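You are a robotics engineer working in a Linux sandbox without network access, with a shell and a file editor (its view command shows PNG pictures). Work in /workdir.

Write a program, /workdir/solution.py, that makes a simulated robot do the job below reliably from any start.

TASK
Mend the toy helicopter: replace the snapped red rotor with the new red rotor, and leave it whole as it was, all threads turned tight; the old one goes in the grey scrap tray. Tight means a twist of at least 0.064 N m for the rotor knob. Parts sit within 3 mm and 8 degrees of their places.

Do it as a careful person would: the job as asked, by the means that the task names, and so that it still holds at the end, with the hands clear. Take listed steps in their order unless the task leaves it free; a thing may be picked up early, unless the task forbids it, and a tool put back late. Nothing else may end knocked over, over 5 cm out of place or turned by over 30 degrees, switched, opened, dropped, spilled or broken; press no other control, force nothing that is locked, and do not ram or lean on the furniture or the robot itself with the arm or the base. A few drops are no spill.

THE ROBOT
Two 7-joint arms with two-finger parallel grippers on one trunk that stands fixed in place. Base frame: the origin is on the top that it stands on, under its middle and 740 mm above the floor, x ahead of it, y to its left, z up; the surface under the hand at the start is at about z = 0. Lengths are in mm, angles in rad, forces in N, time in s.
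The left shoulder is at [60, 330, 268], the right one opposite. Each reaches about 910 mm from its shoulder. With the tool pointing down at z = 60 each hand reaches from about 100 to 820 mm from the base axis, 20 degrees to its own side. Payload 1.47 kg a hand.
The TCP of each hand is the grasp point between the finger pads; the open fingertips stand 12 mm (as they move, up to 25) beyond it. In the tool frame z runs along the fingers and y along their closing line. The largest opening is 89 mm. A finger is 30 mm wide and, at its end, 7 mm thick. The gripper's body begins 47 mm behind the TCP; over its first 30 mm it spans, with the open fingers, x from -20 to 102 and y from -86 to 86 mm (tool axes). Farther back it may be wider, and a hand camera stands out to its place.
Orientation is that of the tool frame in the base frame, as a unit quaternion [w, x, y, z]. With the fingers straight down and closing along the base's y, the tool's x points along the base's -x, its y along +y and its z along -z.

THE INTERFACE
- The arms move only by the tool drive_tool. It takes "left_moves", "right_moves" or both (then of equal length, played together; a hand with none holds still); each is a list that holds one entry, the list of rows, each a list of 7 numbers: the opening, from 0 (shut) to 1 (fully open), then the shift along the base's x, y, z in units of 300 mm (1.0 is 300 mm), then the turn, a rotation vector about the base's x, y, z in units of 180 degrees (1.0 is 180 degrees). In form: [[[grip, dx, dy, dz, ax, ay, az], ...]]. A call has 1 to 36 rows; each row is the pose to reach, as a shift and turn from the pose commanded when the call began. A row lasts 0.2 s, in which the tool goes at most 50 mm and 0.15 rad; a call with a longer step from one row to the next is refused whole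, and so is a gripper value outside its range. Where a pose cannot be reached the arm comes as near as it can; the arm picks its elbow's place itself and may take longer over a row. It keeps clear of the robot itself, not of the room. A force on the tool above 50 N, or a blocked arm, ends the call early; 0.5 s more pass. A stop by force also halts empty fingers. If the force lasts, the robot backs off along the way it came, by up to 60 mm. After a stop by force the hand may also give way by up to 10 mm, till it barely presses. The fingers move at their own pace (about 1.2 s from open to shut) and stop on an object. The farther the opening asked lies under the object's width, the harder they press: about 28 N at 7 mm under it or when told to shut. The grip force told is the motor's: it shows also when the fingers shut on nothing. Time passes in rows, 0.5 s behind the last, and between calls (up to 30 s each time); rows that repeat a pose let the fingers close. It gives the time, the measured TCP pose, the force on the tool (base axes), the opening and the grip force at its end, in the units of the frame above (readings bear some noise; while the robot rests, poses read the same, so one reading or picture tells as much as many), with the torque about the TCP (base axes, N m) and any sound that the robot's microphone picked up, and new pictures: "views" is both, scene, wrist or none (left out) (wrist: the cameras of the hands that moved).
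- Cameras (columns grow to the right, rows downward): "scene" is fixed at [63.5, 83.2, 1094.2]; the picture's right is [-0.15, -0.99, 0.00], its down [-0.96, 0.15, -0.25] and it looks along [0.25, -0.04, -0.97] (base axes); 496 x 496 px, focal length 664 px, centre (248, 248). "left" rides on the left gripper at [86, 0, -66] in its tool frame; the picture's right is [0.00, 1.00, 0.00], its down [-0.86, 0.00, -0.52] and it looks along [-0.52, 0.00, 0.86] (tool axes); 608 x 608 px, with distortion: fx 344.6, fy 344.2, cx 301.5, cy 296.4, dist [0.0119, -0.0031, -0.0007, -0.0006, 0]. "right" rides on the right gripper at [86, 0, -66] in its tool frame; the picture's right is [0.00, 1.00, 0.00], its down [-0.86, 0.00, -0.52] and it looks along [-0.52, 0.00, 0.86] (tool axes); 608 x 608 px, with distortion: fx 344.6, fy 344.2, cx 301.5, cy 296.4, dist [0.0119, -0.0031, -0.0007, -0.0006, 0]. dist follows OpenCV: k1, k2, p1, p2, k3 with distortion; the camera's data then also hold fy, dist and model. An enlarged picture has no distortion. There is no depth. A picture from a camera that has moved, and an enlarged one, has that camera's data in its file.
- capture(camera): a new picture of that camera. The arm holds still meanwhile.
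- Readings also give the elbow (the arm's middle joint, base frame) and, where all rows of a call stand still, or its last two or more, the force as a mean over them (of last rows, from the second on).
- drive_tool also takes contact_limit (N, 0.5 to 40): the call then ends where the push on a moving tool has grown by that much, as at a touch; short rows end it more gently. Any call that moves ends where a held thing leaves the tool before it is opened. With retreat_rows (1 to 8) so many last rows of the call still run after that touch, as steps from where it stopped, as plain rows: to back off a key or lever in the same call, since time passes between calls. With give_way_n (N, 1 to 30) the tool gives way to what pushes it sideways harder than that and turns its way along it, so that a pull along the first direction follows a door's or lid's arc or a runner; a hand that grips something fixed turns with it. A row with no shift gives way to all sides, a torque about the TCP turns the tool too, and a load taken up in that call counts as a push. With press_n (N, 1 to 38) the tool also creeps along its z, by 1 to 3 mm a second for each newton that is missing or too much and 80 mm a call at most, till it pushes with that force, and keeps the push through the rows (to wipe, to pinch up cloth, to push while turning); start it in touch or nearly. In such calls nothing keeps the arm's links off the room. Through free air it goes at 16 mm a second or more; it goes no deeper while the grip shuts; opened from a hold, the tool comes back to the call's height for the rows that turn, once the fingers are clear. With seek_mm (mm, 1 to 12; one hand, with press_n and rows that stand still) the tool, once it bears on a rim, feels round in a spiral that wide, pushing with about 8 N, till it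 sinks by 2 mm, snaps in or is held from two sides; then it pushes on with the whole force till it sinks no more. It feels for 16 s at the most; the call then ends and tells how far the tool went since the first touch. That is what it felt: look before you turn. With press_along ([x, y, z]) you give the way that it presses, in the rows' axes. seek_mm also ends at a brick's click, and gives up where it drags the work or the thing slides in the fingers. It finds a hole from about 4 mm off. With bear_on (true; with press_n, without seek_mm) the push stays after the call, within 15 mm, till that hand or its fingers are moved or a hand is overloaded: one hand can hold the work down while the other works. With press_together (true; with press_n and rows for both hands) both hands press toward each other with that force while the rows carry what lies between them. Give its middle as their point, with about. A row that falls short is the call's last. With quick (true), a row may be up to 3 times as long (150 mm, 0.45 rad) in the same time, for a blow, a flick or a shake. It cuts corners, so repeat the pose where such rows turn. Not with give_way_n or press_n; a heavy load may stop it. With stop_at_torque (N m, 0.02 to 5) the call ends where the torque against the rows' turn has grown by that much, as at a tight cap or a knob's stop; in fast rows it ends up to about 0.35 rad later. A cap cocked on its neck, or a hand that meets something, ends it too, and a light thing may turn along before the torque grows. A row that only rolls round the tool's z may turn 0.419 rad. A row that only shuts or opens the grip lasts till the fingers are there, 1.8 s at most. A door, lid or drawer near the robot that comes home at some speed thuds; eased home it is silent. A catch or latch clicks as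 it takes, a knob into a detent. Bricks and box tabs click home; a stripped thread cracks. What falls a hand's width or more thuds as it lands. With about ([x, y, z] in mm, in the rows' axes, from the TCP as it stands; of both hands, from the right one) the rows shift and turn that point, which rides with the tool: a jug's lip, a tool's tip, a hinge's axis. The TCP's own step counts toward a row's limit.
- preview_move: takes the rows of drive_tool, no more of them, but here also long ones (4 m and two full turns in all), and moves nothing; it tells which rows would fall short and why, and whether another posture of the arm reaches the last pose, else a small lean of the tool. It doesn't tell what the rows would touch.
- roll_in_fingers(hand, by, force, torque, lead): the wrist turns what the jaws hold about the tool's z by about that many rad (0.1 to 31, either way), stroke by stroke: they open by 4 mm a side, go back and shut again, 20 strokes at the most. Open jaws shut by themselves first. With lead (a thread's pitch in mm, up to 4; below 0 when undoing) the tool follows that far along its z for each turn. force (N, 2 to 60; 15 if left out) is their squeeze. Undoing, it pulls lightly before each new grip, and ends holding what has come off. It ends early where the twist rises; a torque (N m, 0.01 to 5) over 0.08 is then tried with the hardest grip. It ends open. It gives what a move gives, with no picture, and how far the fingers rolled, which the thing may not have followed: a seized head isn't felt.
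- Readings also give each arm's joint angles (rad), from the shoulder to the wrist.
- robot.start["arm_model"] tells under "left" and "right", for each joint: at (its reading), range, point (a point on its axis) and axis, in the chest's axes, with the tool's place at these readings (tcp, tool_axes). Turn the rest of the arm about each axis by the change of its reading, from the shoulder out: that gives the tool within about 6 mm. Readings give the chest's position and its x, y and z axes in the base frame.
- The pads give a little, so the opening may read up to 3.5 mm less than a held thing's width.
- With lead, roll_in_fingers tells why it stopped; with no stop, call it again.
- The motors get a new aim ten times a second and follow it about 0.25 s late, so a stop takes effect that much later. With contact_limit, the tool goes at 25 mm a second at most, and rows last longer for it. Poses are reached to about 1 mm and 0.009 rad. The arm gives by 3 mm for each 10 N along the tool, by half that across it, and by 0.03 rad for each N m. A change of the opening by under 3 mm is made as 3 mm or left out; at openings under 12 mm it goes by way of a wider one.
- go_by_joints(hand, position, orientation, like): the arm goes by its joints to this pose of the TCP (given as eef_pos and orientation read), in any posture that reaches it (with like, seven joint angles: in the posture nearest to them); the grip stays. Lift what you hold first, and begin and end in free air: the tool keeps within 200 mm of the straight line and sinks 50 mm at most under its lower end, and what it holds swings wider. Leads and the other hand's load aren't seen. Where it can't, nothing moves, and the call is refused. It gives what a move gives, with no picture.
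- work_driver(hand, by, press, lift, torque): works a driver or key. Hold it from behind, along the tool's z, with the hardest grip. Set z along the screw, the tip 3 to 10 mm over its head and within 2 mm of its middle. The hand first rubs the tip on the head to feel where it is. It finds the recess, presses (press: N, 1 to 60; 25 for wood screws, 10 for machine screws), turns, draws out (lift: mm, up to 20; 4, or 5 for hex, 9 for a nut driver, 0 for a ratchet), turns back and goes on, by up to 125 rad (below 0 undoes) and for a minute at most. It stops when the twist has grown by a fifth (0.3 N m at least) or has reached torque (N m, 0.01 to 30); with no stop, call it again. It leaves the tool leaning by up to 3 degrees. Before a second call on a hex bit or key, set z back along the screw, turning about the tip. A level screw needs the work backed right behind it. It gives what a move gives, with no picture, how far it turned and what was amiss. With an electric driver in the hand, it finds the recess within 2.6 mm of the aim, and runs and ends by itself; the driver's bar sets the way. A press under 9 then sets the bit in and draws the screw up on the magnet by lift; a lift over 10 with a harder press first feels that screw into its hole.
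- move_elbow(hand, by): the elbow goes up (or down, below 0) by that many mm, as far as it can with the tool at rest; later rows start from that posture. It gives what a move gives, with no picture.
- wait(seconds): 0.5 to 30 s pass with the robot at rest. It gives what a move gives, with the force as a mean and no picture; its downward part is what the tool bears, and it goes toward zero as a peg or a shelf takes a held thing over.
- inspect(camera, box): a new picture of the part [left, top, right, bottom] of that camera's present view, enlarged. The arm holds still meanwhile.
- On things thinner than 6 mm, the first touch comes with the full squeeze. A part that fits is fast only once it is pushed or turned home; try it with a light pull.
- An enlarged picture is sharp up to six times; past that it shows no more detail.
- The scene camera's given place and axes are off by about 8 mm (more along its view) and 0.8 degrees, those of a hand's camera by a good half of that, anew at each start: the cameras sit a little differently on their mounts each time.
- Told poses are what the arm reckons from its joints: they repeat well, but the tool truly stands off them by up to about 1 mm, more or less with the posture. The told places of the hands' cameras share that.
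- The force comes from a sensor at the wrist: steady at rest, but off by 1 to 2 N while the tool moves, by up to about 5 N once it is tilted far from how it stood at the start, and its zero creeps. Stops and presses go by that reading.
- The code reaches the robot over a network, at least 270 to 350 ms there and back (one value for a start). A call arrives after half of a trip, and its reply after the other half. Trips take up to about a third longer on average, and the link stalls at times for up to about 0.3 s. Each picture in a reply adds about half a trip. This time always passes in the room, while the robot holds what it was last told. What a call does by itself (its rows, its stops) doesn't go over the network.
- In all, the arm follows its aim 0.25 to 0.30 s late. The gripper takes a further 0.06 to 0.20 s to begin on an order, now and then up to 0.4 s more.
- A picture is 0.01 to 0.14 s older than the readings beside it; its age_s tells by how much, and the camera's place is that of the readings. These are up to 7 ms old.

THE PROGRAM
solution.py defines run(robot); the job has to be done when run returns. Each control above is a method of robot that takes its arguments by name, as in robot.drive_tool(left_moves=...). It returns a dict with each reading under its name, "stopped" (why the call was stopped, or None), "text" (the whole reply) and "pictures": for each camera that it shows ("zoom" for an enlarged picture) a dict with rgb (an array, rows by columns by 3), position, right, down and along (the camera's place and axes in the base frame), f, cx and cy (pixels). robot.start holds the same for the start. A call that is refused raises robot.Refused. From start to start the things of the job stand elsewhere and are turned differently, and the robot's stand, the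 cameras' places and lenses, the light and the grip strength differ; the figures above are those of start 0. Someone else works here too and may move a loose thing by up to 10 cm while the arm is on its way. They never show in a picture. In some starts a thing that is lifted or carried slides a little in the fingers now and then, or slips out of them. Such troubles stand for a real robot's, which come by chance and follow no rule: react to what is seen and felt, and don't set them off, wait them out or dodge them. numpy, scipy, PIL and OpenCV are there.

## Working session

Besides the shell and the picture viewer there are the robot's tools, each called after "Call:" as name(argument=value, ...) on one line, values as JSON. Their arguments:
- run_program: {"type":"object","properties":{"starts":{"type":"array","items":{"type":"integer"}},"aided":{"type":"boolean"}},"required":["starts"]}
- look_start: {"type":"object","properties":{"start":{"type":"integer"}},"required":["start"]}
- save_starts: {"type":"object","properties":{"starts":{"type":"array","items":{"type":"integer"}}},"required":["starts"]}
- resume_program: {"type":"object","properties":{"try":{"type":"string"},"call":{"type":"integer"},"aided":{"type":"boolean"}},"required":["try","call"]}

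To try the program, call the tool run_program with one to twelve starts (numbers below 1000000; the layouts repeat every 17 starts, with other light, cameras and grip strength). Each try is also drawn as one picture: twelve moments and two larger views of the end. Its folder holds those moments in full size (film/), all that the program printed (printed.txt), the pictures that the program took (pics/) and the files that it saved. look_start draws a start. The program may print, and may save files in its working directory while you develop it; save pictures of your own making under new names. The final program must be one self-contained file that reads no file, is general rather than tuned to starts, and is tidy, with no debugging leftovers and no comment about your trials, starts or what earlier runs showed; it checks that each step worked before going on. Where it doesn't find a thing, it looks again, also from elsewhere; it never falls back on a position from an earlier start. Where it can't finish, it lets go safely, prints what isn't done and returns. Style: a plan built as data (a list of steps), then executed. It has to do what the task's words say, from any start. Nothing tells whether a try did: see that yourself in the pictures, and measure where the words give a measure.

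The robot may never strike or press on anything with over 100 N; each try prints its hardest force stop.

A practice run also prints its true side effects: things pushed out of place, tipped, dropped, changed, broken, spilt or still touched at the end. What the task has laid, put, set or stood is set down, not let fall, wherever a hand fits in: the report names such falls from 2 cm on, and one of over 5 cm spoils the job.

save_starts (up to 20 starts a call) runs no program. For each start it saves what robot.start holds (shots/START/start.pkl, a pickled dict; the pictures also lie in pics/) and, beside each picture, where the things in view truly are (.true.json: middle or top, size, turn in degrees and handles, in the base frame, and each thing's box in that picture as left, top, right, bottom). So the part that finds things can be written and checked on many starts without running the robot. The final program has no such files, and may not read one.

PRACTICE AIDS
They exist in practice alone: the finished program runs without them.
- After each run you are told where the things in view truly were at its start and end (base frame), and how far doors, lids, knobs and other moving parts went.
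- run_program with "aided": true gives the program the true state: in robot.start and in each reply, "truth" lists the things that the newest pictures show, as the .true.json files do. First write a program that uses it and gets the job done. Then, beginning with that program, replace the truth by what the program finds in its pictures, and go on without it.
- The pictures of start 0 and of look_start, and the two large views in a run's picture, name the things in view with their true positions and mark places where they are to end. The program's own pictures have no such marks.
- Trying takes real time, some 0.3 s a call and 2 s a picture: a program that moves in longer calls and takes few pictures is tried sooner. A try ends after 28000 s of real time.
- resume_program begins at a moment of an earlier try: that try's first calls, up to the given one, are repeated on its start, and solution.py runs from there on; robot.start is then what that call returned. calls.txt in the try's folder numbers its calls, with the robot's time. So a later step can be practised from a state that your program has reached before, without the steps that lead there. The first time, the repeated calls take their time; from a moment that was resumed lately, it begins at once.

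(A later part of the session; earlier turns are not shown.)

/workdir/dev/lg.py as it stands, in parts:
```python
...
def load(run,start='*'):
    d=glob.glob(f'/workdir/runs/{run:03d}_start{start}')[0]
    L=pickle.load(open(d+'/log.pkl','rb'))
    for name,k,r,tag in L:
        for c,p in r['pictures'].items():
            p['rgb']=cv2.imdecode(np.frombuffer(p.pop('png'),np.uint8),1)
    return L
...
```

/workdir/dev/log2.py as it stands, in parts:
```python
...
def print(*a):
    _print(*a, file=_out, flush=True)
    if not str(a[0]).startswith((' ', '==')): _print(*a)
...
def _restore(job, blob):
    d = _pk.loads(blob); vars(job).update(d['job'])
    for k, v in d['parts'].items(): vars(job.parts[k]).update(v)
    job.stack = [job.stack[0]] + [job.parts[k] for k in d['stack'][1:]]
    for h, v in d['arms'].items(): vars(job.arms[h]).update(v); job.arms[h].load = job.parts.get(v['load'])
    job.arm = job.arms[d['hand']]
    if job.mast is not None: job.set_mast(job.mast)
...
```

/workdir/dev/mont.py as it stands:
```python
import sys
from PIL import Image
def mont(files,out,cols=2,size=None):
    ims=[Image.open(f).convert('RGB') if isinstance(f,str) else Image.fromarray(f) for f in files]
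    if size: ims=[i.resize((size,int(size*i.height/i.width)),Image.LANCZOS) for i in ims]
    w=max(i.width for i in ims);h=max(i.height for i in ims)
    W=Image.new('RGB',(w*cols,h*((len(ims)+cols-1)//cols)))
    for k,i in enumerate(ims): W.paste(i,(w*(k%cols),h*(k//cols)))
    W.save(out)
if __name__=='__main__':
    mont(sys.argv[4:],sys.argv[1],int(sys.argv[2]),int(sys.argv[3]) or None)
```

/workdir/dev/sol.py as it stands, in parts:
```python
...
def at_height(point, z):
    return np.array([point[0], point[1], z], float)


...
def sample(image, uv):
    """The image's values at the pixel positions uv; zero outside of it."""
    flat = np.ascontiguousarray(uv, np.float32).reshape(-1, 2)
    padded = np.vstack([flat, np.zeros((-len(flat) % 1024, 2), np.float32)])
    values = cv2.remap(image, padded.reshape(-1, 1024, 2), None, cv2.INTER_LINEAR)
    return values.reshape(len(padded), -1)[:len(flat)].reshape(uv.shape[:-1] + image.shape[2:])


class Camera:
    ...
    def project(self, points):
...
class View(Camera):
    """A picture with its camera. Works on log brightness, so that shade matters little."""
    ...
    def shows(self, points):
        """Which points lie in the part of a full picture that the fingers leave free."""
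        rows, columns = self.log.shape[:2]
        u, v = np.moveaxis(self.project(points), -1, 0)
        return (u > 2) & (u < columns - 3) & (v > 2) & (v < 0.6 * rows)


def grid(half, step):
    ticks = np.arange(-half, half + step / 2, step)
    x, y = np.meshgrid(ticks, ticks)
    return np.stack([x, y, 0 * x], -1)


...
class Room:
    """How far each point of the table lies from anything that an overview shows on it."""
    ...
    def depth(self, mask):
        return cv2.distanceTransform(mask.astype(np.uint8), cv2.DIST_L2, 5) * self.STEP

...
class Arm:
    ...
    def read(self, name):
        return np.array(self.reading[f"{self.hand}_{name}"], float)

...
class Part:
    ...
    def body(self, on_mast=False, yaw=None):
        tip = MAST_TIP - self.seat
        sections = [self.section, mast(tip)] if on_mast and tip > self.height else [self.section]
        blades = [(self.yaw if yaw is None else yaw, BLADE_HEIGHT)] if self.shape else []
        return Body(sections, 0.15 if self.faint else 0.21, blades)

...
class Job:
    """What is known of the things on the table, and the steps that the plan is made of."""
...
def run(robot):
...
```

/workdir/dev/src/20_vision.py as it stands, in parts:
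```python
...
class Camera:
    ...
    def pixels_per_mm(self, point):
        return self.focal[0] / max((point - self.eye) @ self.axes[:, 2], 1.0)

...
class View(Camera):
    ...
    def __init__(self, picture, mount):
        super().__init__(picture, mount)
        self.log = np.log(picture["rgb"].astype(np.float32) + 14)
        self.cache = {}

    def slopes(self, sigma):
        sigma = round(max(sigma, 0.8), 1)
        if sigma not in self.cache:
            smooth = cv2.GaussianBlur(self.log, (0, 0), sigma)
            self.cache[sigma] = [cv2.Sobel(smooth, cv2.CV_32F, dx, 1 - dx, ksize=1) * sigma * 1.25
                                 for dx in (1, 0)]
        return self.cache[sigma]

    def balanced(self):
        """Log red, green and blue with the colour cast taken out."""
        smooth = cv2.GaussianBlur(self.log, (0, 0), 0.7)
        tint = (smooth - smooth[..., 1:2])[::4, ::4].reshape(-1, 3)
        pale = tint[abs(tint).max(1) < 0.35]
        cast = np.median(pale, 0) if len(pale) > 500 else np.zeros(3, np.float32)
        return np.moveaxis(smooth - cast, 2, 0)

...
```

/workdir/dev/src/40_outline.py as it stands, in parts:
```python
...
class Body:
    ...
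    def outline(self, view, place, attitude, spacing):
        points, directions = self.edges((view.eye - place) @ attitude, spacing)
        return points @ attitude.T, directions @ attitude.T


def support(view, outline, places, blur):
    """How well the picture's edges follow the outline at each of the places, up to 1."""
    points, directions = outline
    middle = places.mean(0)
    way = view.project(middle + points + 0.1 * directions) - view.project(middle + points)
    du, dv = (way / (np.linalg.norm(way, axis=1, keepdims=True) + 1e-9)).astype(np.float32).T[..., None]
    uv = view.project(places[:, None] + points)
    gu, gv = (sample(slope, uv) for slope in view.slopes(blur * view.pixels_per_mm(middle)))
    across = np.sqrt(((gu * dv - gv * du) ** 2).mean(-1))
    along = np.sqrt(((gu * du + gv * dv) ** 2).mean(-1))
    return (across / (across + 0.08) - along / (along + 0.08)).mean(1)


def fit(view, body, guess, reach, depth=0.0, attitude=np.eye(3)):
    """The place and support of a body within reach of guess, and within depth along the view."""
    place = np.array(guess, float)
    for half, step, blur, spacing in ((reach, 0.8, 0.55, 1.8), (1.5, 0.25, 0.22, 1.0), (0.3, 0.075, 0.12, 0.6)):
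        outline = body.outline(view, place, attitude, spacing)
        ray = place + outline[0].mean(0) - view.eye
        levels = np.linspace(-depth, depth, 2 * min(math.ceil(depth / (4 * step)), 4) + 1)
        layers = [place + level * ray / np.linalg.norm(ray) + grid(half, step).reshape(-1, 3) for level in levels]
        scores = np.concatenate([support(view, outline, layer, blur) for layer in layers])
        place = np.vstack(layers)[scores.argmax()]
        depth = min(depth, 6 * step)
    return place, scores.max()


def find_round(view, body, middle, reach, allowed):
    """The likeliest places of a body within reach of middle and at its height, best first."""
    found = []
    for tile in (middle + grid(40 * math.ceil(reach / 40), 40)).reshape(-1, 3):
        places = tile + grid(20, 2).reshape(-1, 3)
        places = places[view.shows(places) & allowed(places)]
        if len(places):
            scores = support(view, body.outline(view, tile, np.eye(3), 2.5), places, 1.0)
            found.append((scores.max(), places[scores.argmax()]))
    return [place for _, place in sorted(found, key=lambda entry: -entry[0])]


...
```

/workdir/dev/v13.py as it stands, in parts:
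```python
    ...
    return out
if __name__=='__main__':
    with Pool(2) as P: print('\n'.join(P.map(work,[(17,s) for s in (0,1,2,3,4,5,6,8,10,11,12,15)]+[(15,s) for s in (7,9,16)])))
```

```bash
cd /workdir/dev; sed -n 331,640p src/70_job.py; cat src/80_plan.py; cat log2.py; cat mk.sh res.py rep.py lg.py
```

```text
    def hold_over_mast(self, part, yaw):
        """Bring the held part above the mast's tip; gives its place relative to the TCP."""
        arm = self.arm
        for _ in range(3):
            aside = 25 * heading(yaw + math.pi / 2)
            arm.travel(at_height(self.mast + aside, CARRY - 5), yaw)
            if self.measure_mast(reach=8):
                break
            self.look_over()
        else:
            raise Trouble("the mast isn't to be seen")
        tcp, attitude = arm.read("eef_pos"), arm.measured_attitude()
        view = arm.look_at(tcp - 20 * UP, 30)
        place, score = fit(view, part.body(yaw=0.0), tcp - GRIP * UP, reach=8, depth=8, attitude=attitude)
        if score < 0.8 * part.body().least:
            raise Trouble(f"the {part.name} sits askew in the fingers")
        offset = place - tcp
        arm.move(at_height(self.mast, MAST_TIP + 4) - offset, pace=15)
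        return offset

    # ------------------------------------------------------------ turning the knob

    def grip_knob(self, roll):
        """Locate the knob between the open fingers and take hold of it."""
        arm, knob = self.arm, self.parts["knob"]
        for _ in range(3):
            if apart(arm.place, self.mast) < 6 and arm.place[2] < HOVER:
                arm.move(yaw=arm.bearing(arm.place) + roll)
            else:
                arm.travel(at_height(self.mast, HOVER + 5), arm.bearing(self.mast) + roll, AJAR)
            place = self.measure(knob.body(), knob.place, reach=6, depth=3)
            if place is not None:
                break
            self.look_over()
        else:
            raise Trouble("the knob isn't to be seen")
        knob.seat = place[2]
        self.creep += at_height(place, 0) - self.mast
        self.set_mast(place)
        arm.move(at_height(place, arm.place[2]))
        if arm.place[2] > place[2] + GRIP + 5:
            arm.shift(place[2] + GRIP + 2, contact_limit=TOUCH)
        arm.shift(place[2] + GRIP + 0.5)
        arm.move(opening=0, settle=True)
        if not arm.grips(knob):
            raise Trouble("the fingers have missed the knob")

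    def press_knob(self, depth):
        """Aim so many mm too low with the gripped knob, so that the table holds the helicopter."""
        self.arm.shift(self.parts["knob"].seat + GRIP - depth, pace=3)

    def turn_knob(self, by, swing=0.38):
        self.arm.move(yaw=self.arm.yaw + by, swing=swing, settle=True)

    def knob_holds(self, idle=-math.inf):
        """Lift the gripped knob a little; tells whether the helicopter came along, and then sets it down."""
        arm, below = self.arm, self.parts["yellow"]
        arm.ease()
        z = arm.place[2]
        arm.shift(z + 4)
        if arm.steady_push() > idle - 0.75 * WEIGHT:
            arm.shift(z + 16, pace=4)
            if self.measure(below.body(on_mast=True), below.place, reach=3) is not None:
                return False
            arm.shift(z + 4, pace=4)
        return arm.touch_down(z, z - 6) is not None

    def release_knob(self):
        self.arm.ease()
        self.arm.let_go()

    # ------------------------------------------------------------ the steps

    def survey(self):
        self.use("right")
        self.overview = next(self.views())[0].data
        self.find_helicopter()
        self.find(self.parts["new"])
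        self.spares = self.parts["new"].place
        self.find_tray()
        self.use("right")
        self.rest(self.arms["left"])

    def note_rotors(self):
        self.look_over()
        self.first_nose = self.nose
        for key, model in (("yellow", "yellow"), ("new", "old")):
            self.parts[key].angle = self.parts[model].yaw - self.nose

    def loosen_knob(self):
        self.grip_knob(-deg(60))
        idle = self.arm.twist()
        self.press_knob(self.firm)
        self.turn_knob(deg(50), swing=0.08)
        stuck = abs(self.arm.twist() - idle) > 0.05
        self.release_knob()
        if stuck:
            self.firm += 2
            self.straighten()
            raise Trouble("the knob hasn't come loose")

    def unscrew_knob(self):
        arm, knob = self.arm, self.parts["knob"]
        idle = [arm.steady_push()]
        for _ in range(16):
            if knob not in self.stack:
                return
            self.grip_knob(-STROKE / 2)
            twist = arm.twist()
            self.press_knob(LIGHT)
            self.turn_knob(deg(15))
            if abs(arm.twist() - twist) > 0.05 and knob.seat > THREAD_START - 1.5:
                self.free_thread()
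                continue
            self.turn_knob(STROKE - deg(15))
            if knob.seat > THREAD_START - 1.5 and not self.knob_holds(np.median(idle[-5:])):
                knob.seat = THREAD_START
                self.lift(knob)
            else:
                self.release_knob()
                idle.append(arm.steady_push())
        raise Trouble("the knob doesn't come off")

    def free_thread(self):
        """Turn in a knob that binds at the start of its thread."""
        self.release_knob()
        self.grip_knob(STROKE / 2)
        self.press_knob(LIGHT)
        self.turn_knob(-STROKE)
        self.release_knob()

    def lay_aside(self, key):
        part = self.parts[key]
        if part in self.stack or part is self.arm.load:
            self.take(part)
            self.put(part, *self.free_spot(part))
        if part.astray:
            self.find(part)

    def use_tray_hand(self):
        self.use("right" if apart(self.tray, self.arms["right"].shoulder) < 640 else "left")

    def scrap(self, key):
        part = self.parts[key]
        self.take(part)
        self.find_tray()
        self.put(part, at_height(self.tray, TRAY_FLOOR), self.handy(self.tray, self.tray_yaw))
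        self.find_tray()
        self.find(part)
        ends = (part.place - self.tray + np.outer([-86, 86], heading(part.yaw))) @ turned(self.tray_yaw)
        if (abs(ends[:, :2]) > TRAY_INSIDE).any():
            raise Trouble(f"the {part.name} doesn't lie inside the tray")

    def thread_on(self, part, yaw):
        """Lower the held ring over the mast's tip until it rests on its seat."""
        arm = self.arm
        offset = self.hold_over_mast(part, yaw)
        tip, seat = MAST_TIP - offset[2], part.seat - offset[2]
        arm.steady_push()
        free = arm.read("ft_force")
        for z in (tip - 2, tip - 5):
            arm.shift(z, pace=4, settle=True)
            x, y, push = arm.read("ft_force") - free
            if push > 2.5:      # it rides on the bore's chamfer, which pushes it toward the middle
                arm.move(arm.place + heading(math.atan2(y, x)), settle=True)
            if arm.push() - free[2] > 4:
                raise Trouble(f"the {part.name} has missed the mast's tip")
        arm.shift(seat + 6, contact_limit=TOUCH)
        z = arm.touch_down(seat + 3, seat - 8)
        if z is None or z > seat + 5:
            raise Trouble(f"the {part.name} doesn't go home on the mast")

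    def add_to_stack(self, part):
        part.yaw, part.astray = self.arm.yaw, False
        self.stack.append(part)
        self.set_mast(self.mast)

    def mount(self, key):
        arm, part = self.arm, self.parts[key]
        if part not in self.stack:
            self.take(part)
            self.thread_on(part, self.handy(self.mast, self.nose + (part.angle if part.shape else SIDE_VIEW)))
            arm.let_go()
            self.add_to_stack(part)
            arm.shift(HOVER)
        if not self.measure_mast(reach=4):
            self.look_over()

    def start_knob(self):
        arm, knob = self.arm, self.parts["knob"]
        if knob in self.stack:
            return
        self.take(knob)
        offset = self.hold_over_mast(knob, arm.bearing(self.mast) + STROKE / 2)
        idle = arm.steady_push()
        arm.shift(THREAD_START - offset[2] - 3.5, pace=1.5, settle=True)
        self.turn_knob(-STROKE)
        if not self.knob_holds(idle):
            raise Trouble("the thread hasn't caught")
        self.release_knob()
        knob.seat = THREAD_START - THREAD_PITCH * STROKE / (2 * math.pi)
        self.add_to_stack(knob)

    def screw_knob(self):
        """Whole strokes while the knob is high, then short steps till it resists."""
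        arm, knob = self.arm, self.parts["knob"]
        for _ in range(14):
            self.grip_knob(STROKE / 2)
            idle, nearly_home = arm.twist(), knob.seat < KNOB_HOME + 1.7
            self.press_knob(LIGHT + 1.5 * nearly_home)
            for by in [STROKE / 12] * 12 if nearly_home else [STROKE]:
                self.turn_knob(-by)
                if nearly_home and abs(arm.twist() - idle) > 0.7 * TIGHT:
                    self.release_knob()
                    return
            self.release_knob()
        raise Trouble("the knob doesn't run home")

    def tighten_knob(self):
        """Turn on till the twist is well over the mark, or stays over it while the helicopter slides."""
        arm = self.arm
        self.grip_knob(STROKE / 2)
        idle, twists = arm.twist(), [0.7 * TIGHT]
        self.press_knob(self.firm)
        for _ in range(20):
            self.turn_knob(-deg(4 if twists[-1] > 0.5 * TIGHT else 12))
            twists.append(abs(arm.twist() - idle))
            if sum(twists[-2:]) / 2 > 1.55 * TIGHT or min(twists[-5:]) > 1.2 * TIGHT:
                self.release_knob()
                return
        self.release_knob()
        self.firm += 1
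        raise Trouble(f"the knob has only taken {max(twists[1:]):.2f} N m")

    def straighten(self):
        """If the helicopter has crept, lift it a little by its tight knob and put it back."""
        arm = self.arm
        for _ in range(4):
            self.look_over()
            error = wrap(self.first_nose - self.nose)
            if abs(error) < deg(10) and np.linalg.norm(self.creep) < 20:
                return
            self.grip_knob(-error / 2)
            z = arm.place[2]
            arm.shift(z + 4, pace=4)
            arm.move(arm.place - self.creep, arm.yaw + error, pace=4, swing=0.08)
            arm.shift(z - 0.5, pace=2, settle=True)
            self.release_knob()
            self.set_mast(self.mast - self.creep)
            self.nose, self.creep = self.nose + error, np.zeros(3)
        raise Trouble("the helicopter stays out of its place")

    def true_rotors(self):
        """Turn each rotor by a blade until it stands as the one before it did."""
        arm = self.arm
        for _ in range(5):
            self.look_over()
            errors = [(wrap(self.nose + part.angle - part.yaw, math.pi), part) for part in self.stack if part.shape]
            error, part = max(errors, key=lambda entry: abs(entry[0]))
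            if abs(error) < deg(4):
                return
            blade = max(part.yaw, part.yaw + math.pi, key=lambda a: apart(self.mast + 55 * heading(a), (0, 0)))
            arm.travel(at_height(self.mast + 55 * heading(blade), HOVER), self.handy(self.mast, blade), AJAR)
            arm.shift(part.seat + 2 + FINGER, contact_limit=TOUCH)
            arm.move(opening=23)
            steps, yaw = np.linspace(0, error + math.copysign(deg(2), error), 12), arm.yaw
            arm.play([(at_height(self.mast + 55 * heading(blade + a), arm.place[2]), yaw + a, 0.0) for a in steps])
            arm.let_go()
        raise Trouble(f"the {part.name} stays {math.degrees(abs(error)):.0f} degrees off")

    def withdraw(self):
        self.rest(self.arm)

    # ------------------------------------------------------------ after trouble

    def recover(self):
        """Get the hand into free air, and take note of a part that has left it."""
        arm = self.arm
        part, arm.load = arm.load, None
        arm.ease()
        over_mast = part and apart(arm.place, self.mast) < 15
        threaded = over_mast and part is self.parts["knob"] and arm.place[2] < MAST_TIP + GRIP
        if part and arm.grips(part) and not (threaded and self.knob_holds()):
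            arm.load = part
        else:
            arm.let_go()
            if part:
                part.place, part.astray = at_height(arm.place, 0), True
        arm.shift(max(arm.place[2], CARRY), pace=15)
        if over_mast and part.astray:
            if self.measure(part.body(on_mast=True), at_height(self.mast, part.seat), reach=4, depth=3) is not None:
                self.add_to_stack(part)

    def set_down(self):
        """Put what the hand holds on the table, to take it anew."""
        if self.arm.load:
            self.put(self.arm.load, *self.free_spot(self.arm.load))
# ---------------------------------------------------------------- the plan

PLAN = [
    ("find the helicopter, the new rotor and the scrap tray", Job.survey),
    ("calibrate the camera", Job.calibrate),
    ("note how the rotors stand", Job.note_rotors),
    ("loosen the knob", Job.loosen_knob),
    ("unscrew the knob", Job.unscrew_knob),
    ("lay the knob aside", Job.lay_aside, "knob"),
    ("lay the yellow rotor aside", Job.lay_aside, "yellow"),
    ("lay the spacer aside", Job.lay_aside, "spacer"),
    ("change to the hand that reaches the scrap tray", Job.use_tray_hand),
    ("calibrate that hand's camera", Job.calibrate),
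    ("put the snapped rotor in the scrap tray", Job.scrap, "old"),
    ("change to the right hand", Job.use, "right"),
    ("mount the new rotor", Job.mount, "new"),
    ("turn the new rotor true", Job.true_rotors),
    ("mount the spacer", Job.mount, "spacer"),
    ("mount the yellow rotor", Job.mount, "yellow"),
    ("start the knob on its thread", Job.start_knob),
    ("screw the knob down", Job.screw_knob),
    ("tighten the knob", Job.tighten_knob),
    ("stand the helicopter as it stood", Job.straighten),
    ("turn both rotors true", Job.true_rotors),
    ("move the hand clear", Job.withdraw),
]
ATTEMPTS = 4


def run(robot):
    job = Job(robot)

    def works(title, action, *arguments):
        try:
            action(job, *arguments)
            return True
        except (Trouble, robot.Refused) as trouble:
            print(f"{title}: {trouble}")
            return False

    for index, step in enumerate(PLAN):
        for attempt in range(ATTEMPTS):
            if works(*step):
                break
            works("get clear", Job.recover)
            if attempt > 0 and not works("set the part down", Job.set_down):
                works("get clear", Job.recover)
        else:
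            works("move the hand clear", Job.withdraw)
            print("Not done: " + "; ".join(title for title, *_ in PLAN[index:]) + ".")
            return
    print("The helicopter is mended.")


# ---- development logging ----
import pickle as _pk, traceback as _tb, time as _time
_out = open('trace.txt', 'w'); _print = print
def print(*a):
    _print(*a, file=_out, flush=True)
    if not str(a[0]).startswith((' ', '==')): _print(*a)
class _Log:
    def __init__(s, robot):
        s._r = robot; s.start = robot.start; s.Refused = robot.Refused; s.items = [('start', {}, s._slim(robot.start), '')]; s.tag = ''; s.T = {}; s.t = 0; s.last = robot.start
    def _slim(s, r):
        r = dict(r)
        r['pictures'] = {c: {**{k: v for k, v in p.items() if k != 'rgb'}, 'png': cv2.imencode('.png', p['rgb'])[1].tobytes()} for c, p in r.get('pictures', {}).items()}
        return r
    def __getattr__(s, name):
        f = getattr(s._r, name)
        def g(**k):
            r = f(**k); s.items.append((name, k, s._slim(r), s.tag + ':' + '<'.join(x.name for x in _tb.extract_stack()[-2:-8:-1] if not x.name.startswith(('<', '_')))))
            for t in r.get('truth', []): s.T[t['name']] = t
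            if 'time' in r: s.t = r['time']; s.last = r
            if r.get('stopped') and 'torque grew' not in r['stopped']: print('   !! call', len(s.items) - 1, r['stopped'])
            for l in r['text'].split('\n'):
                if any(w in l for w in ('leant', 'sound', 'heard', 'thud', 'crack', 'short')): print('   !! call', len(s.items) - 1, l)
            return r
        return g
    def save(s): _pk.dump(s.items, open('log.pkl', 'wb')); _pk.dump(_states, open('states.pkl', 'wb'))
_lg = None
def _short(v):
    if isinstance(v, Part): return v.name
    if isinstance(v, (tuple, list)): return '(' + ', '.join(_short(x) for x in v) + ')'
    if isinstance(v, np.ndarray): return str(np.round(v, 1).tolist())
    if isinstance(v, (float, np.floating)): return '%.2f' % v
    return str(v) if isinstance(v, (str, int, bool, np.bool_, type(None))) else '.'
def _trace(owner, name, after=None):
    f = owner[name] if isinstance(owner, dict) else getattr(owner, name)
    def g(*a, **k):
        r = f(*a, **k)
        print('     ', len(_lg.items) - 1, name, _short(r), after(*a) if after else '')
        return r
    if isinstance(owner, dict): owner[name] = g
    else: setattr(owner, name, g)
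def _truth(*a):
    return ' '.join('%s %s y%.0f t%.0f;' % (n.split()[-2 if n.endswith('rotor') and n[0] == 'y' else 0 if n.endswith('rotor') else -1], [int(v) for v in t['centre']], t['yaw'], t['tilt']) for n, t in _lg.T.items() if 'rotor' in n or n == 'toy helicopter')
def _arm(a, *r): return 'z %.1f F %s Tz %.2f w %.1f' % (a.read('eef_pos')[2], a.read('ft_force').tolist(), a.twist(), a.read('grip_width'))
_trace(globals(), 'fit', lambda v, b, g, *a: 'guess ' + _short(g)); _trace(globals(), 'find_shape'); _trace(globals(), 'solve_mount')
_trace(Job, 'read_yaws', lambda j, v: 'nose %.1f ' % math.degrees(j.nose) + ' '.join('%s %.1f' % (p.name, math.degrees(p.yaw)) for p in j.stack if p.shape))
_trace(Job, 'turn_knob', lambda j, *a: _arm(j.arm)); _trace(Job, 'free_spot'); _trace(Job, 'hold_over_mast', _truth); _trace(Job, 'close_on', lambda j, *a: _arm(j.arm))
_trace(Arm, 'touch_down', _arm); _trace(Arm, 'steady_push'); _trace(Job, 'knob_holds')
_states = []; _RESUME = None
def _dump(job):
    keys = {id(p): k for k, p in job.parts.items()}
    d = {k: v for k, v in vars(job).items() if k not in ('arms', 'arm', 'parts', 'stack')}
    return _pk.dumps(dict(job=d, hand=job.arm.hand, stack=[keys.get(id(p)) for p in job.stack],
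        parts={k: {f: v for f, v in vars(p).items() if f not in ('shape', 'section')} for k, p in job.parts.items()},
        arms={h: {**{f: v for f, v in vars(a).items() if f not in ('robot', 'load', 'reading')}, 'load': keys.get(id(a.load))} for h, a in job.arms.items()}))
def _restore(job, blob):
    d = _pk.loads(blob); vars(job).update(d['job'])
    for k, v in d['parts'].items(): vars(job.parts[k]).update(v)
    job.stack = [job.stack[0]] + [job.parts[k] for k in d['stack'][1:]]
    for h, v in d['arms'].items(): vars(job.arms[h]).update(v); job.arms[h].load = job.parts.get(v['load'])
    job.arm = job.arms[d['hand']]
    if job.mast is not None: job.set_mast(job.mast)
def _step(title, action):
    def g(job, *a):
        global _RESUME
        if _RESUME: _restore(job, _RESUME); _RESUME = None
        _states.append((len(_lg.items) - 1, title, _dump(job)))
        _lg.tag = title; print('==', title, 'call', len(_lg.items), 't', _lg.t)
        try: action(job, *a)
        finally: print('   truth:', _truth())
    return g
PLAN = [(t, _step(t, f), *a) for t, f, *a in PLAN]
_run = run
def run(robot):
    global _lg
    for h in ('left', 'right'):
        if h not in robot.start['pictures']: robot.start['pictures'][h] = robot.capture(camera=h)['pictures'][h]
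    _lg = _Log(robot)
    try: _run(_lg)
    finally: _lg.save()
#!/bin/bash
cd /workdir/dev; cat src/*.py > sol.py
import sys,pickle,base64,zlib
# usage: res.py RUN START [CALL] [extra file]: lists the steps, or builds a solution.py that resumes at that call
S=pickle.load(open(f'/workdir/runs/{int(sys.argv[1]):03d}_start{sys.argv[2]}/states.pkl','rb'))
if len(sys.argv)<4:
    for c,t,b in S: print(c,t)
else:
    c,t,b=[x for x in S if x[0]==int(sys.argv[3])][-1]
    extra=open(sys.argv[4]).read() if len(sys.argv)>4 else f'\nPLAN = PLAN[[p[0] for p in PLAN].index({t!r}):]\n'
    open('/workdir/solution.py','w').write(open('sol.py').read()+extra+open('log2.py').read()+f'\nimport zlib, base64\n_RESUME = zlib.decompress(base64.b64decode({base64.b64encode(zlib.compress(b))!r}))\n')
    print('resume at',c,t)
import sys,re,glob
run=int(sys.argv[1]); thr=float(sys.argv[2]) if len(sys.argv)>2 else .22
for d in sorted(glob.glob(f'/workdir/runs/{run:03d}_start*'),key=lambda d:int(d.split('start')[1])):
    print('#####',d.split('/')[-1]); step=''; shown=True
    for l in open(d+'/trace.txt'):
        l=l.rstrip()
        if l.startswith('=='): step=l; shown=False; continue
        out=False
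        m=re.search(r' fit \(.*\], ([-\d.]+)\)',l)
        if m: out=float(m.group(1))<thr
        elif '!!' in l or not l.startswith(' '): out=True
        elif 'hold_over' in l:
            v=eval(re.search(r'\[.*?\]',l).group(0)); out=abs(v[0])>1.5 or abs(v[1])>1.5 or abs(v[2]+27.2)>1.5
        if out:
            if not shown: print(step); shown=True
            print(l[:260])
import pickle,numpy as np,cv2,glob,sys
from scipy.spatial.transform import Rotation as Rot
sys.path.insert(0,'/workdir/dev')
from mont import mont
np.set_printoptions(suppress=True,precision=3,linewidth=200)
def load(run,start='*'):
    d=glob.glob(f'/workdir/runs/{run:03d}_start{start}')[0]
    L=pickle.load(open(d+'/log.pkl','rb'))
    for name,k,r,tag in L:
        for c,p in r['pictures'].items():
            p['rgb']=cv2.imdecode(np.frombuffer(p.pop('png'),np.uint8),1)
    return L
def pics(L,tag=None):
    out=[];last=None
    for i,(name,k,r,t) in enumerate(L):
        if 'right_eef_pos' in r: last=r
        for c,p in r['pictures'].items():
            if name!='start' and (tag is None or t==tag): out.append(dict(p,cam=c,hand=k.get('camera'),tag=t,i=i,reading=last,truth={x['name']:x for x in r.get('truth',[])}))
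    return out
```

```bash
cd /workdir/runs; for s in 13 14 15 18 19 20 22 23 24; do echo "== $s"; ls 021_start$s | head -20 | tr '\n' ' '; echo; ls 021_start$s/pics | wc -l; tail -3 021_start$s/trace.txt | cut -c1-200; tail -5 021_start$s/printed.txt 2>/dev/null | cut -c1-200; done; free -m; nproc; df -h /workdir /tmp
```

```text
== 13
calls.txt film film.png pics printed.txt solution.py trace.txt 
28
      28 solve_mount ([-4.5, 1.8, -2.8, -0.0, -0.0, -0.0], [344.4, 95.4, 126.0], 0.09) 
      32 fit ([344.9, 94.9, 110.7], 0.39) guess [344.4, 95.4, 111.0]
      32 solve_mount ([-5.4, 1.9, -2.8, -0.0, 0.0, 0.0], [344.5, 95.1, 126.0], 0.13) 
== 14
calls.txt film film.png log.pkl pics printed.txt solution.py states.pkl trace.txt 
56
lay the knob aside: there is no free spot for the yellow rotor
set the part down: there is no free spot for the yellow rotor
Not done: lay the knob aside; lay the yellow rotor aside; lay the spacer aside; change to the hand that reaches the scrap tray; calibrate that hand's camera; put the snapped rotor in the scrap tray; c
lay the knob aside: there is no free spot for the yellow rotor
set the part down: there is no free spot for the yellow rotor
lay the knob aside: there is no free spot for the yellow rotor
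set the part down: there is no free spot for the yellow rotor
Not done: lay the knob aside; lay the yellow rotor aside; lay the spacer aside; change to the hand that reaches the scrap tray; calibrate that hand's camera; put the snapped rotor in the scrap tray; c
== 15
pics printed.txt solution.py trace.txt 
26
      25 solve_mount ([0.0, -5.4, 8.8, 0.0, -0.0, -0.0], [191.6, 83.8, 126.0], 0.10) 
      28 fit ([176.1, 85.8, 110.7], 0.38) guess [191.6, 83.8, 111.0]
      28 solve_mount ([-6.5, -0.6, 11.5, 0.0, -0.0, -0.0], [183.0, 80.3, 126.0], 0.17) 
== 18
pics printed.txt solution.py trace.txt 
26
      25 solve_mount ([0.0, 0.5, -0.8, -0.0, -0.0, -0.0], [208.8, 78.7, 126.0], 0.01) 
      28 fit ([213.7, 72.4, 110.0], 0.41) guess [208.8, 78.7, 111.0]
      28 solve_mount ([4.1, 0.8, -1.6, -0.0, 0.0, -0.0], [212.9, 76.7, 126.0], 0.17) 
== 19
pics printed.txt solution.py trace.txt 
24
== calibrate the camera call 21 t 45.0
      23 find_shape ([202.7, 60.3, 96.0], 2.52, 0.85) 
      23 read_yaws None nose 215.2 snapped rotor 235.9 yellow rotor 324.9
== 20
pics printed.txt solution.py trace.txt 
30
   truth: helicopter [229, 94, 61] y-97 t0; new [309, -196, 11] y-88 t0; spacer [225, 58, 88] y-97 t0; yellow [225, 58, 103] y11 t0; knob [225, 58, 119] y-97 t0; snapped [221, 73, 73] y-77 t0;
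== note how the rotors stand call 31 t 62.6
      33 fit ([224.2, 56.9, 111.0], 0.30) guess [224.3, 56.7, 111.0]
== 22
pics printed.txt solution.py trace.txt 
26
      23 read_yaws None nose 316.2 snapped rotor 337.8 yellow rotor 246.1
      25 fit ([219.3, 95.1, 117.2], 0.32) guess [217.5, 91.0, 111.0]
      25 solve_mount ([-0.0, -3.0, 4.9, 0.0, -0.0, -0.0], [219.3, 95.2, 126.0], 0.06) 
== 23
pics printed.txt solution.py trace.txt 
30
      35 solve_mount ([2.3, -0.6, -3.7, 0.0, -0.0, -0.0], [259.1, 93.4, 126.0], 0.22) 
   truth: helicopter [262, 129, 61] y-94 t0; new [248, -143, 11] y-90 t0; yellow [259, 93, 103] y14 t0; knob [259, 93, 119] y-94 t0; snapped [255, 107, 73] y-74 t0; spacer [259, 93, 88] y-94 t0;
== note how the rotors stand call 36 t 83.2
== 24
pics printed.txt solution.py trace.txt 
28
      32 solve_mount ([-0.5, -1.8, -0.9, -0.0, 0.0, 0.0], [193.9, -209.4, 126.0], 0.38) 
   truth: helicopter [204, -175, 61] y-107 t0; new [236, -415, 11] y-112 t0; spacer [194, -210, 88] y-107 t0; yellow [194, -210, 103] y1 t0; knob [194, -210, 119] y-107 t0; snapped [193, -195, 73] y-8
== note how the rotors stand call 33 t 70.5
               total        used        free      shared  buff/cache   available
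Mem:            3984         258        3806          13          87        3726
Swap:              0           0           0
2
Filesystem      Size  Used Avail Use% Mounted on
/dev/vda        252G  3.6G   78G   5% /
/dev/vda        252G  3.6G   78G   5% /
```

```bash
cd /workdir/dev; cat ../runs/021_start13/printed.txt | tail; tail -3 ../runs/021_start13/calls.txt | cut -c1-200; cat > replay.py <<'E'
import sys,pickle,resource,time,numpy as np,cv2
run_,start=int(sys.argv[1]),sys.argv[2]; N=int(sys.argv[3]) if len(sys.argv)>3 else 10**9
L=pickle.load(open(f'/workdir/runs/{run_:03d}_start{start}/log.pkl','rb'))[:N]
def dec(r):
    r=dict(r); r['pictures']={c:dict(p,rgb=cv2.imdecode(np.frombuffer(p['png'],np.uint8),1)) for c,p in r['pictures'].items()}; return r
class End(BaseException): pass
def rss(): return resource.getrusage(resource.RUSAGE_SELF).ru_maxrss//1024
class R:
    class Refused(Exception): pass
    start=dec(L[0][2]); i=0; m=0; t=time.process_time()
    def __getattr__(s,n):
        def g(**k):
            s.i+=1
            if s.i>=len(L): raise End
            dt=time.process_time()-s.t
            if rss()>s.m+10 or dt>2: s.m=rss(); print(s.i,n,L[s.i][3],'rss',s.m,'dt %.1f'%dt)
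            if L[s.i][0]!=n: print('diverged',s.i,n,L[s.i][0]); raise End
            r=dec(L[s.i][2]); s.t=time.process_time(); return r
        return g
print('before import',rss())
import sol
print('after import',rss())
try: sol.run(R())
except End: pass
print('end',rss(),time.process_time())
E
python3 replay.py 21 10
```

```text
33 77.4 s drive_tool
34 81.7 s drive_tool
35 83.1 s drive_tool
before import 96
after import 142
1 drive_tool find the helicopter, the new rotor and the scrap tray:play<move<shift<travel<rest<use rss 143 dt 0.4
6 drive_tool find the helicopter, the new rotor and the scrap tray:play<move<travel<views<search<find_helicopter rss 154 dt 0.0
8 drive_tool find the helicopter, the new rotor and the scrap tray:play<move<travel<views<search<find rss 178 dt 2.3
10 drive_tool find the helicopter, the new rotor and the scrap tray:play<move<travel<views<search<find_tray rss 178 dt 2.1
14 drive_tool find the helicopter, the new rotor and the scrap tray:play<move<travel<views<search<find_tray rss 195 dt 1.8
16 drive_tool find the helicopter, the new rotor and the scrap tray:play<move<travel<rest<use<views rss 209 dt 1.8
19 drive_tool find the helicopter, the new rotor and the scrap tray:play<move<travel<rest<use<survey rss 221 dt 1.7
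26 drive_tool calibrate the camera:play<move<travel<calibrate<g<works rss 324 dt 0.9
29 drive_tool calibrate the camera:play<move<shift<travel<calibrate<g rss 541 dt 0.7
33 drive_tool calibrate the camera:play<move<shift<travel<calibrate<g rss 677 dt 0.4
37 drive_tool note how the rotors stand:play<move<shift<travel<look_over<note_rotors rss 812 dt 0.4
put the snapped rotor in the scrap tray: the snapped rotor doesn't lie inside the tray
The helicopter is mended.
end 812 40.436585157
```

```bash
cd /workdir/dev; python3 - <<'E'
import re
p='src/20_vision.py'; s=open(p).read()
a=s.index('    def slopes(self, sigma):'); b=s.index('    def balanced')
s=s[:a]+'''    def slopes(self, sigma):
        """How the brightness changes to the right and downward, seen with a blur of sigma pixels."""
        sigma = max(float(sigma), 0.8)
        smooth = cv2.GaussianBlur(self.log, (0, 0), sigma)
        return [cv2.Sobel(smooth, cv2.CV_32F, dx, 1 - dx, ksize=1, scale=1.25 * sigma) for dx in (1, 0)]

'''+s[b:]
s=s.replace('self.cache = {}','self.colours = {}').replace('self.cache','self.colours')
open(p,'w').write(s)
p='src/40_outline.py'; s=open(p).read()
s=s.replace('def support(view, outline, places, blur):','def support(view, slopes, outline, places):')
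s=s.replace('for slope in view.slopes(blur * view.pixels_per_mm(middle)))','for slope in slopes)')
s=s.replace('''        ray = place + outline[0].mean(0) - view.eye
''','''        slopes = view.slopes(blur * view.pixels_per_mm(place))
        ray = place + outline[0].mean(0) - view.eye
''')
s=s.replace('support(view, outline, layer, blur)','support(view, slopes, outline, layer)')
s=s.replace('''    found = []
    for tile''','''    found, slopes = [], view.slopes(view.pixels_per_mm(middle))
    for tile''')
s=s.replace('support(view, body.outline(view, tile, np.eye(3), 2.5), places, 1.0)','support(view, slopes, body.outline(view, tile, np.eye(3), 2.5), places)')
open(p,'w').write(s)
E
./mk.sh; python3 replay.py 21 10; cat v10.py
```

```text
before import 96
after import 142
1 drive_tool find the helicopter, the new rotor and the scrap tray:play<move<shift<travel<rest<use rss 144 dt 0.4
8 drive_tool find the helicopter, the new rotor and the scrap tray:play<move<travel<views<search<find rss 178 dt 2.3
10 drive_tool find the helicopter, the new rotor and the scrap tray:play<move<travel<views<search<find_tray rss 178 dt 2.2
14 drive_tool find the helicopter, the new rotor and the scrap tray:play<move<travel<views<search<find_tray rss 195 dt 1.9
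16 drive_tool find the helicopter, the new rotor and the scrap tray:play<move<travel<rest<use<views rss 208 dt 1.7
19 drive_tool find the helicopter, the new rotor and the scrap tray:play<move<travel<rest<use<survey rss 221 dt 1.8
change to the right hand: the left hand falls short of [364. 433. 350.]
get clear: the left hand falls short of [364. 433. 270.]
change to the right hand: the left hand falls short of [355. 401. 350.]
diverged 281 drive_tool inspect
end 221 26.023606061
from lg import *
from sol import *
import time
class R:
    pass
ims=[]
for s in range(9):
    L=load(14,s); T={}
    for n,k,r,t in L:
        for x in r.get('truth',[]): T.setdefault(x['name'],x)
    rb=R(); rb.start=L[0][2]; J=Job(rb); J.arm=J.arms['right']
    p=pics(L,'survey')[3]; J.overview=p; J.set_mast(np.array(T['rotor knob']['centre'])); J.nose=deg(T['toy helicopter']['yaw'])
    J.parts['new'].place=at_height(T['new red rotor']['centre'],4); J.parts['new'].yaw=deg(T['new red rotor']['yaw'])
    J.spares=J.parts['new'].place; J.tray=at_height(T['grey scrap tray']['centre'],0)
    v=View(p,np.zeros(6)); im=p['rgb'].copy(); t0=time.time()
    for key,c in (('knob',(255,0,255)),('yellow',(200,150,0)),('spacer',(0,0,255))):
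        part=J.parts[key]; J.stack.remove(part)
        part.place,part.yaw=J.free_spot(part)
        print(s,key,part.place,round(math.degrees(part.yaw)),round(math.degrees(J.grip_yaw(part))),J.gaps(part,part.place[None],part.yaw,J.lying(part)).round(),round(time.time()-t0,1))
        for pts,r in ((np.vstack([FINGERS,part.cover(0,0)]),4),(PALM,1)):
            for u,w in v.project(part.place+pts@turned(part.yaw).T): cv2.circle(im,(int(u),int(w)),r,c,-1)
    ims.append(im[:420])
mont(ims,'/tmp/a.png',3,500)
```

View /workdir/runs/021_start14/film.png

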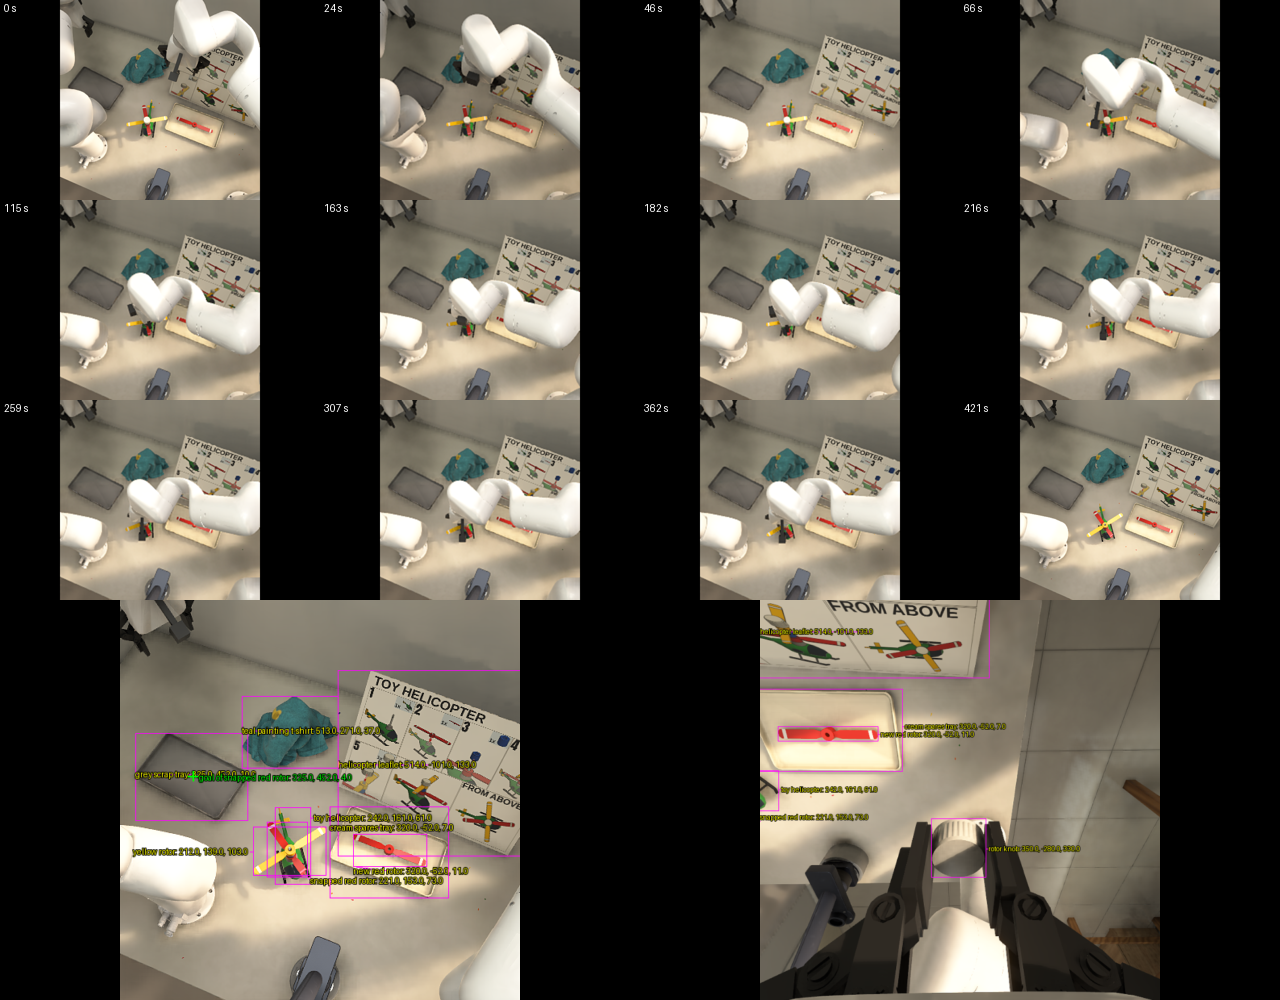

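```bash
cd /workdir/dev; cat > v14.py <<'E'
from lg import *
import sol; from sol import *
import time
exec(open('log2.py').read().split('_states = []')[1].split('def _step')[0].replace('; _RESUME = None','').replace('_pk','pickle'))
class R: pass
def job(run,s,title='lay the knob aside'):
    L=pickle.load(open(f'/workdir/runs/{run:03d}_start{s}/log.pkl','rb'))
    rb=R(); r=L[0][2]; r['pictures']={c:dict(p,rgb=cv2.imdecode(np.frombuffer(p['png'],np.uint8),1)) for c,p in r['pictures'].items()}; rb.start=r
    J=Job(rb); S=pickle.load(open(f'/workdir/runs/{run:03d}_start{s}/states.pkl','rb'))
    _restore(J,[b for c,t,b in S if t==title][0]); return J
if __name__=='__main__':
    J=job(21,14); v=View(J.overview,J.arms['right'].mount); room=Room(v)
    top=sample(J.overview['rgb'].astype(np.float32),v.project(room.area)).astype(np.uint8)
    d=np.clip(room.distance*3+80,0,255).astype(np.uint8)
    ov=top.copy(); ov[room.distance<0]//=3
    f=lambda a: np.ascontiguousarray(np.swapaxes(a,0,1)[::-1,::-1])
    mont([J.overview['rgb'],cv2.resize(f(ov),(608,608)),cv2.resize(f(np.dstack([d]*3)),(608,608))],'/tmp/a.png',3,600)
E
python3 v14.py
```

```text
(no output)
```

View /tmp/a.png

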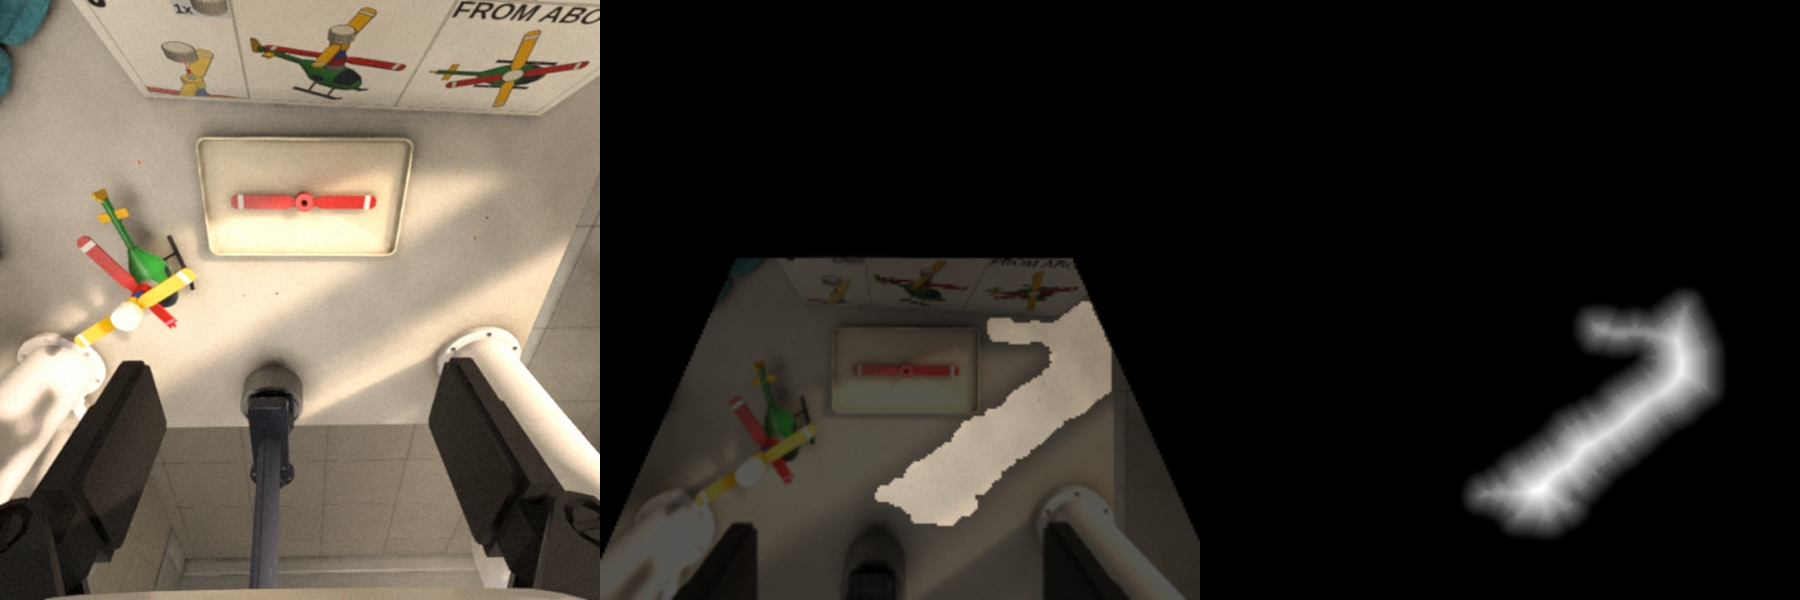

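```bash
cd /workdir/dev; ls ../shots | tr '\n' ' '; ls ../runs | tr '\n' ' '; cat mont.py; cat > v15.py <<'E'
from lg import *
from sol import *
import json,os
# gather overviews
O={}
for d in sorted(glob.glob('/workdir/runs/0*_start*')):
    run=int(d.split('/')[-1][:3]); s=int(d.split('start')[1])
    if run<14: continue
    for j in sorted(glob.glob(d+'/pics/*right.json'))[:3]:
        c=json.load(open(j))
        if abs(c['position'][2]-416)<15 and abs(c['position'][1]+40)<25:
            c['rgb']=cv2.imread(j[:-5]+'.png')[...,::-1].copy(); O[s]=c; break
print(sorted(O)); print({k:v for k,v in O[14].items() if k!='rgb'})
pickle.dump(O,open('/tmp/ov.pkl','wb'))
E
python3 v15.py
```

```text
0 1 10 11 12 13 14 15 16 17 18 19 2 20 21 22 23 24 25 26 27 28 29 3 30 31 32 33 34 35 36 4 5 6 7 8 9 002_start1 003_start16 004_start16 005_start16 006_start16 007_start16 008_start16 009_start16 010_start16 011_start16 012_start16 013_start16 014_start0 014_start1 014_start2 014_start3 014_start4 014_start5 014_start6 014_start7 014_start8 015_start0 015_start16 015_start7 015_start9 016_start0 017_start0 017_start1 017_start10 017_start11 017_start12 017_start15 017_start2 017_start3 017_start4 017_start5 017_start6 017_start8 019_start6 020_start6 021_start10 021_start13 021_start14 021_start15 021_start17 021_start18 021_start19 021_start20 021_start21 021_start22 021_start23 021_start24 import sys
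from PIL import Image
def mont(files,out,cols=2,size=None):
    ims=[Image.open(f).convert('RGB') if isinstance(f,str) else Image.fromarray(f) for f in files]
    if size: ims=[i.resize((size,int(size*i.height/i.width)),Image.LANCZOS) for i in ims]
    w=max(i.width for i in ims);h=max(i.height for i in ims)
    W=Image.new('RGB',(w*cols,h*((len(ims)+cols-1)//cols)))
    for k,i in enumerate(ims): W.paste(i,(w*(k%cols),h*(k//cols)))
    W.save(out)
if __name__=='__main__':
    mont(sys.argv[4:],sys.argv[1],int(sys.argv[2]),int(sys.argv[3]) or None)
[0, 1, 2, 3, 4, 5, 6, 7, 8, 9, 10, 11, 12, 13, 14, 15, 16, 17, 18, 19, 20, 21, 22, 23, 24]
{'position': [436.1, -40.1, 415.8], 'right': [-0.0043, -1.0, 0.0016], 'down': [-0.8572, 0.0045, 0.5151], 'along': [-0.5151, 0.0009, -0.8572], 'f': 344.6, 'cx': 301.5, 'cy': 296.4, 'fy': 344.2, 'dist': [0.0119, -0.0031, -0.0007, -0.0006, 0], 'model': 'radial', 'age_s': 0.048}
```

```bash
cd /workdir/dev; cat > v16.py <<'E'
from lg import *
from sol import *
O=pickle.load(open('/tmp/ov.pkl','rb'))
def edges(view,thr,s0=1.5,s1=4.0):
    e=np.sqrt(sum(((a-b*s0/s1)**2).mean(-1) for a,b in zip(view.slopes(s0),view.slopes(s1))))
    return e
class Room2(Room):
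    def __init__(self, view,thr=float(sys.argv[1])):
        self.area = at_height(view.eye, 0) + grid(500, self.STEP)
        E=edges(view,0)>thr
        _, labels, sizes, _ = cv2.connectedComponentsWithStats(E.astype(np.uint8))
        large = sizes[:, 2:4].max(1) > 20
        self.E=E&large[labels]
        clutter = sample(self.E.astype(np.float32), view.project(self.area)) > 0.1
        free = ~clutter & view.shows(self.area)
        _, labels, sizes, _ = cv2.connectedComponentsWithStats((self.depth(free) > 10).astype(np.uint8))
        table = labels == 1 + sizes[1:, cv2.CC_STAT_AREA].argmax()
        self.distance = self.depth(table) - self.depth(~table) + 10
ims=[]
for s in sorted(O):
    v=View(O[s],np.zeros(6)); r=Room2(v); im=O[s]['rgb'].copy()
    m=np.zeros(im.shape[:2],np.uint8)
    for u,w in v.project(r.area[r.distance>0]): cv2.circle(m,(int(u),int(w)),3,1,-1)
    im[m>0]=(im[m>0]*np.array([.6,1,.6])).astype(np.uint8); im[r.E]=(im[r.E]*.5+np.array([120,0,120])).astype(np.uint8)
    cv2.putText(im,str(s),(5,30),0,1,(255,0,0),2); ims.append(im[:380])
mont(ims,'/tmp/a.png',5,400)
E
python3 v16.py 0.02
```

```text
(no output)
```

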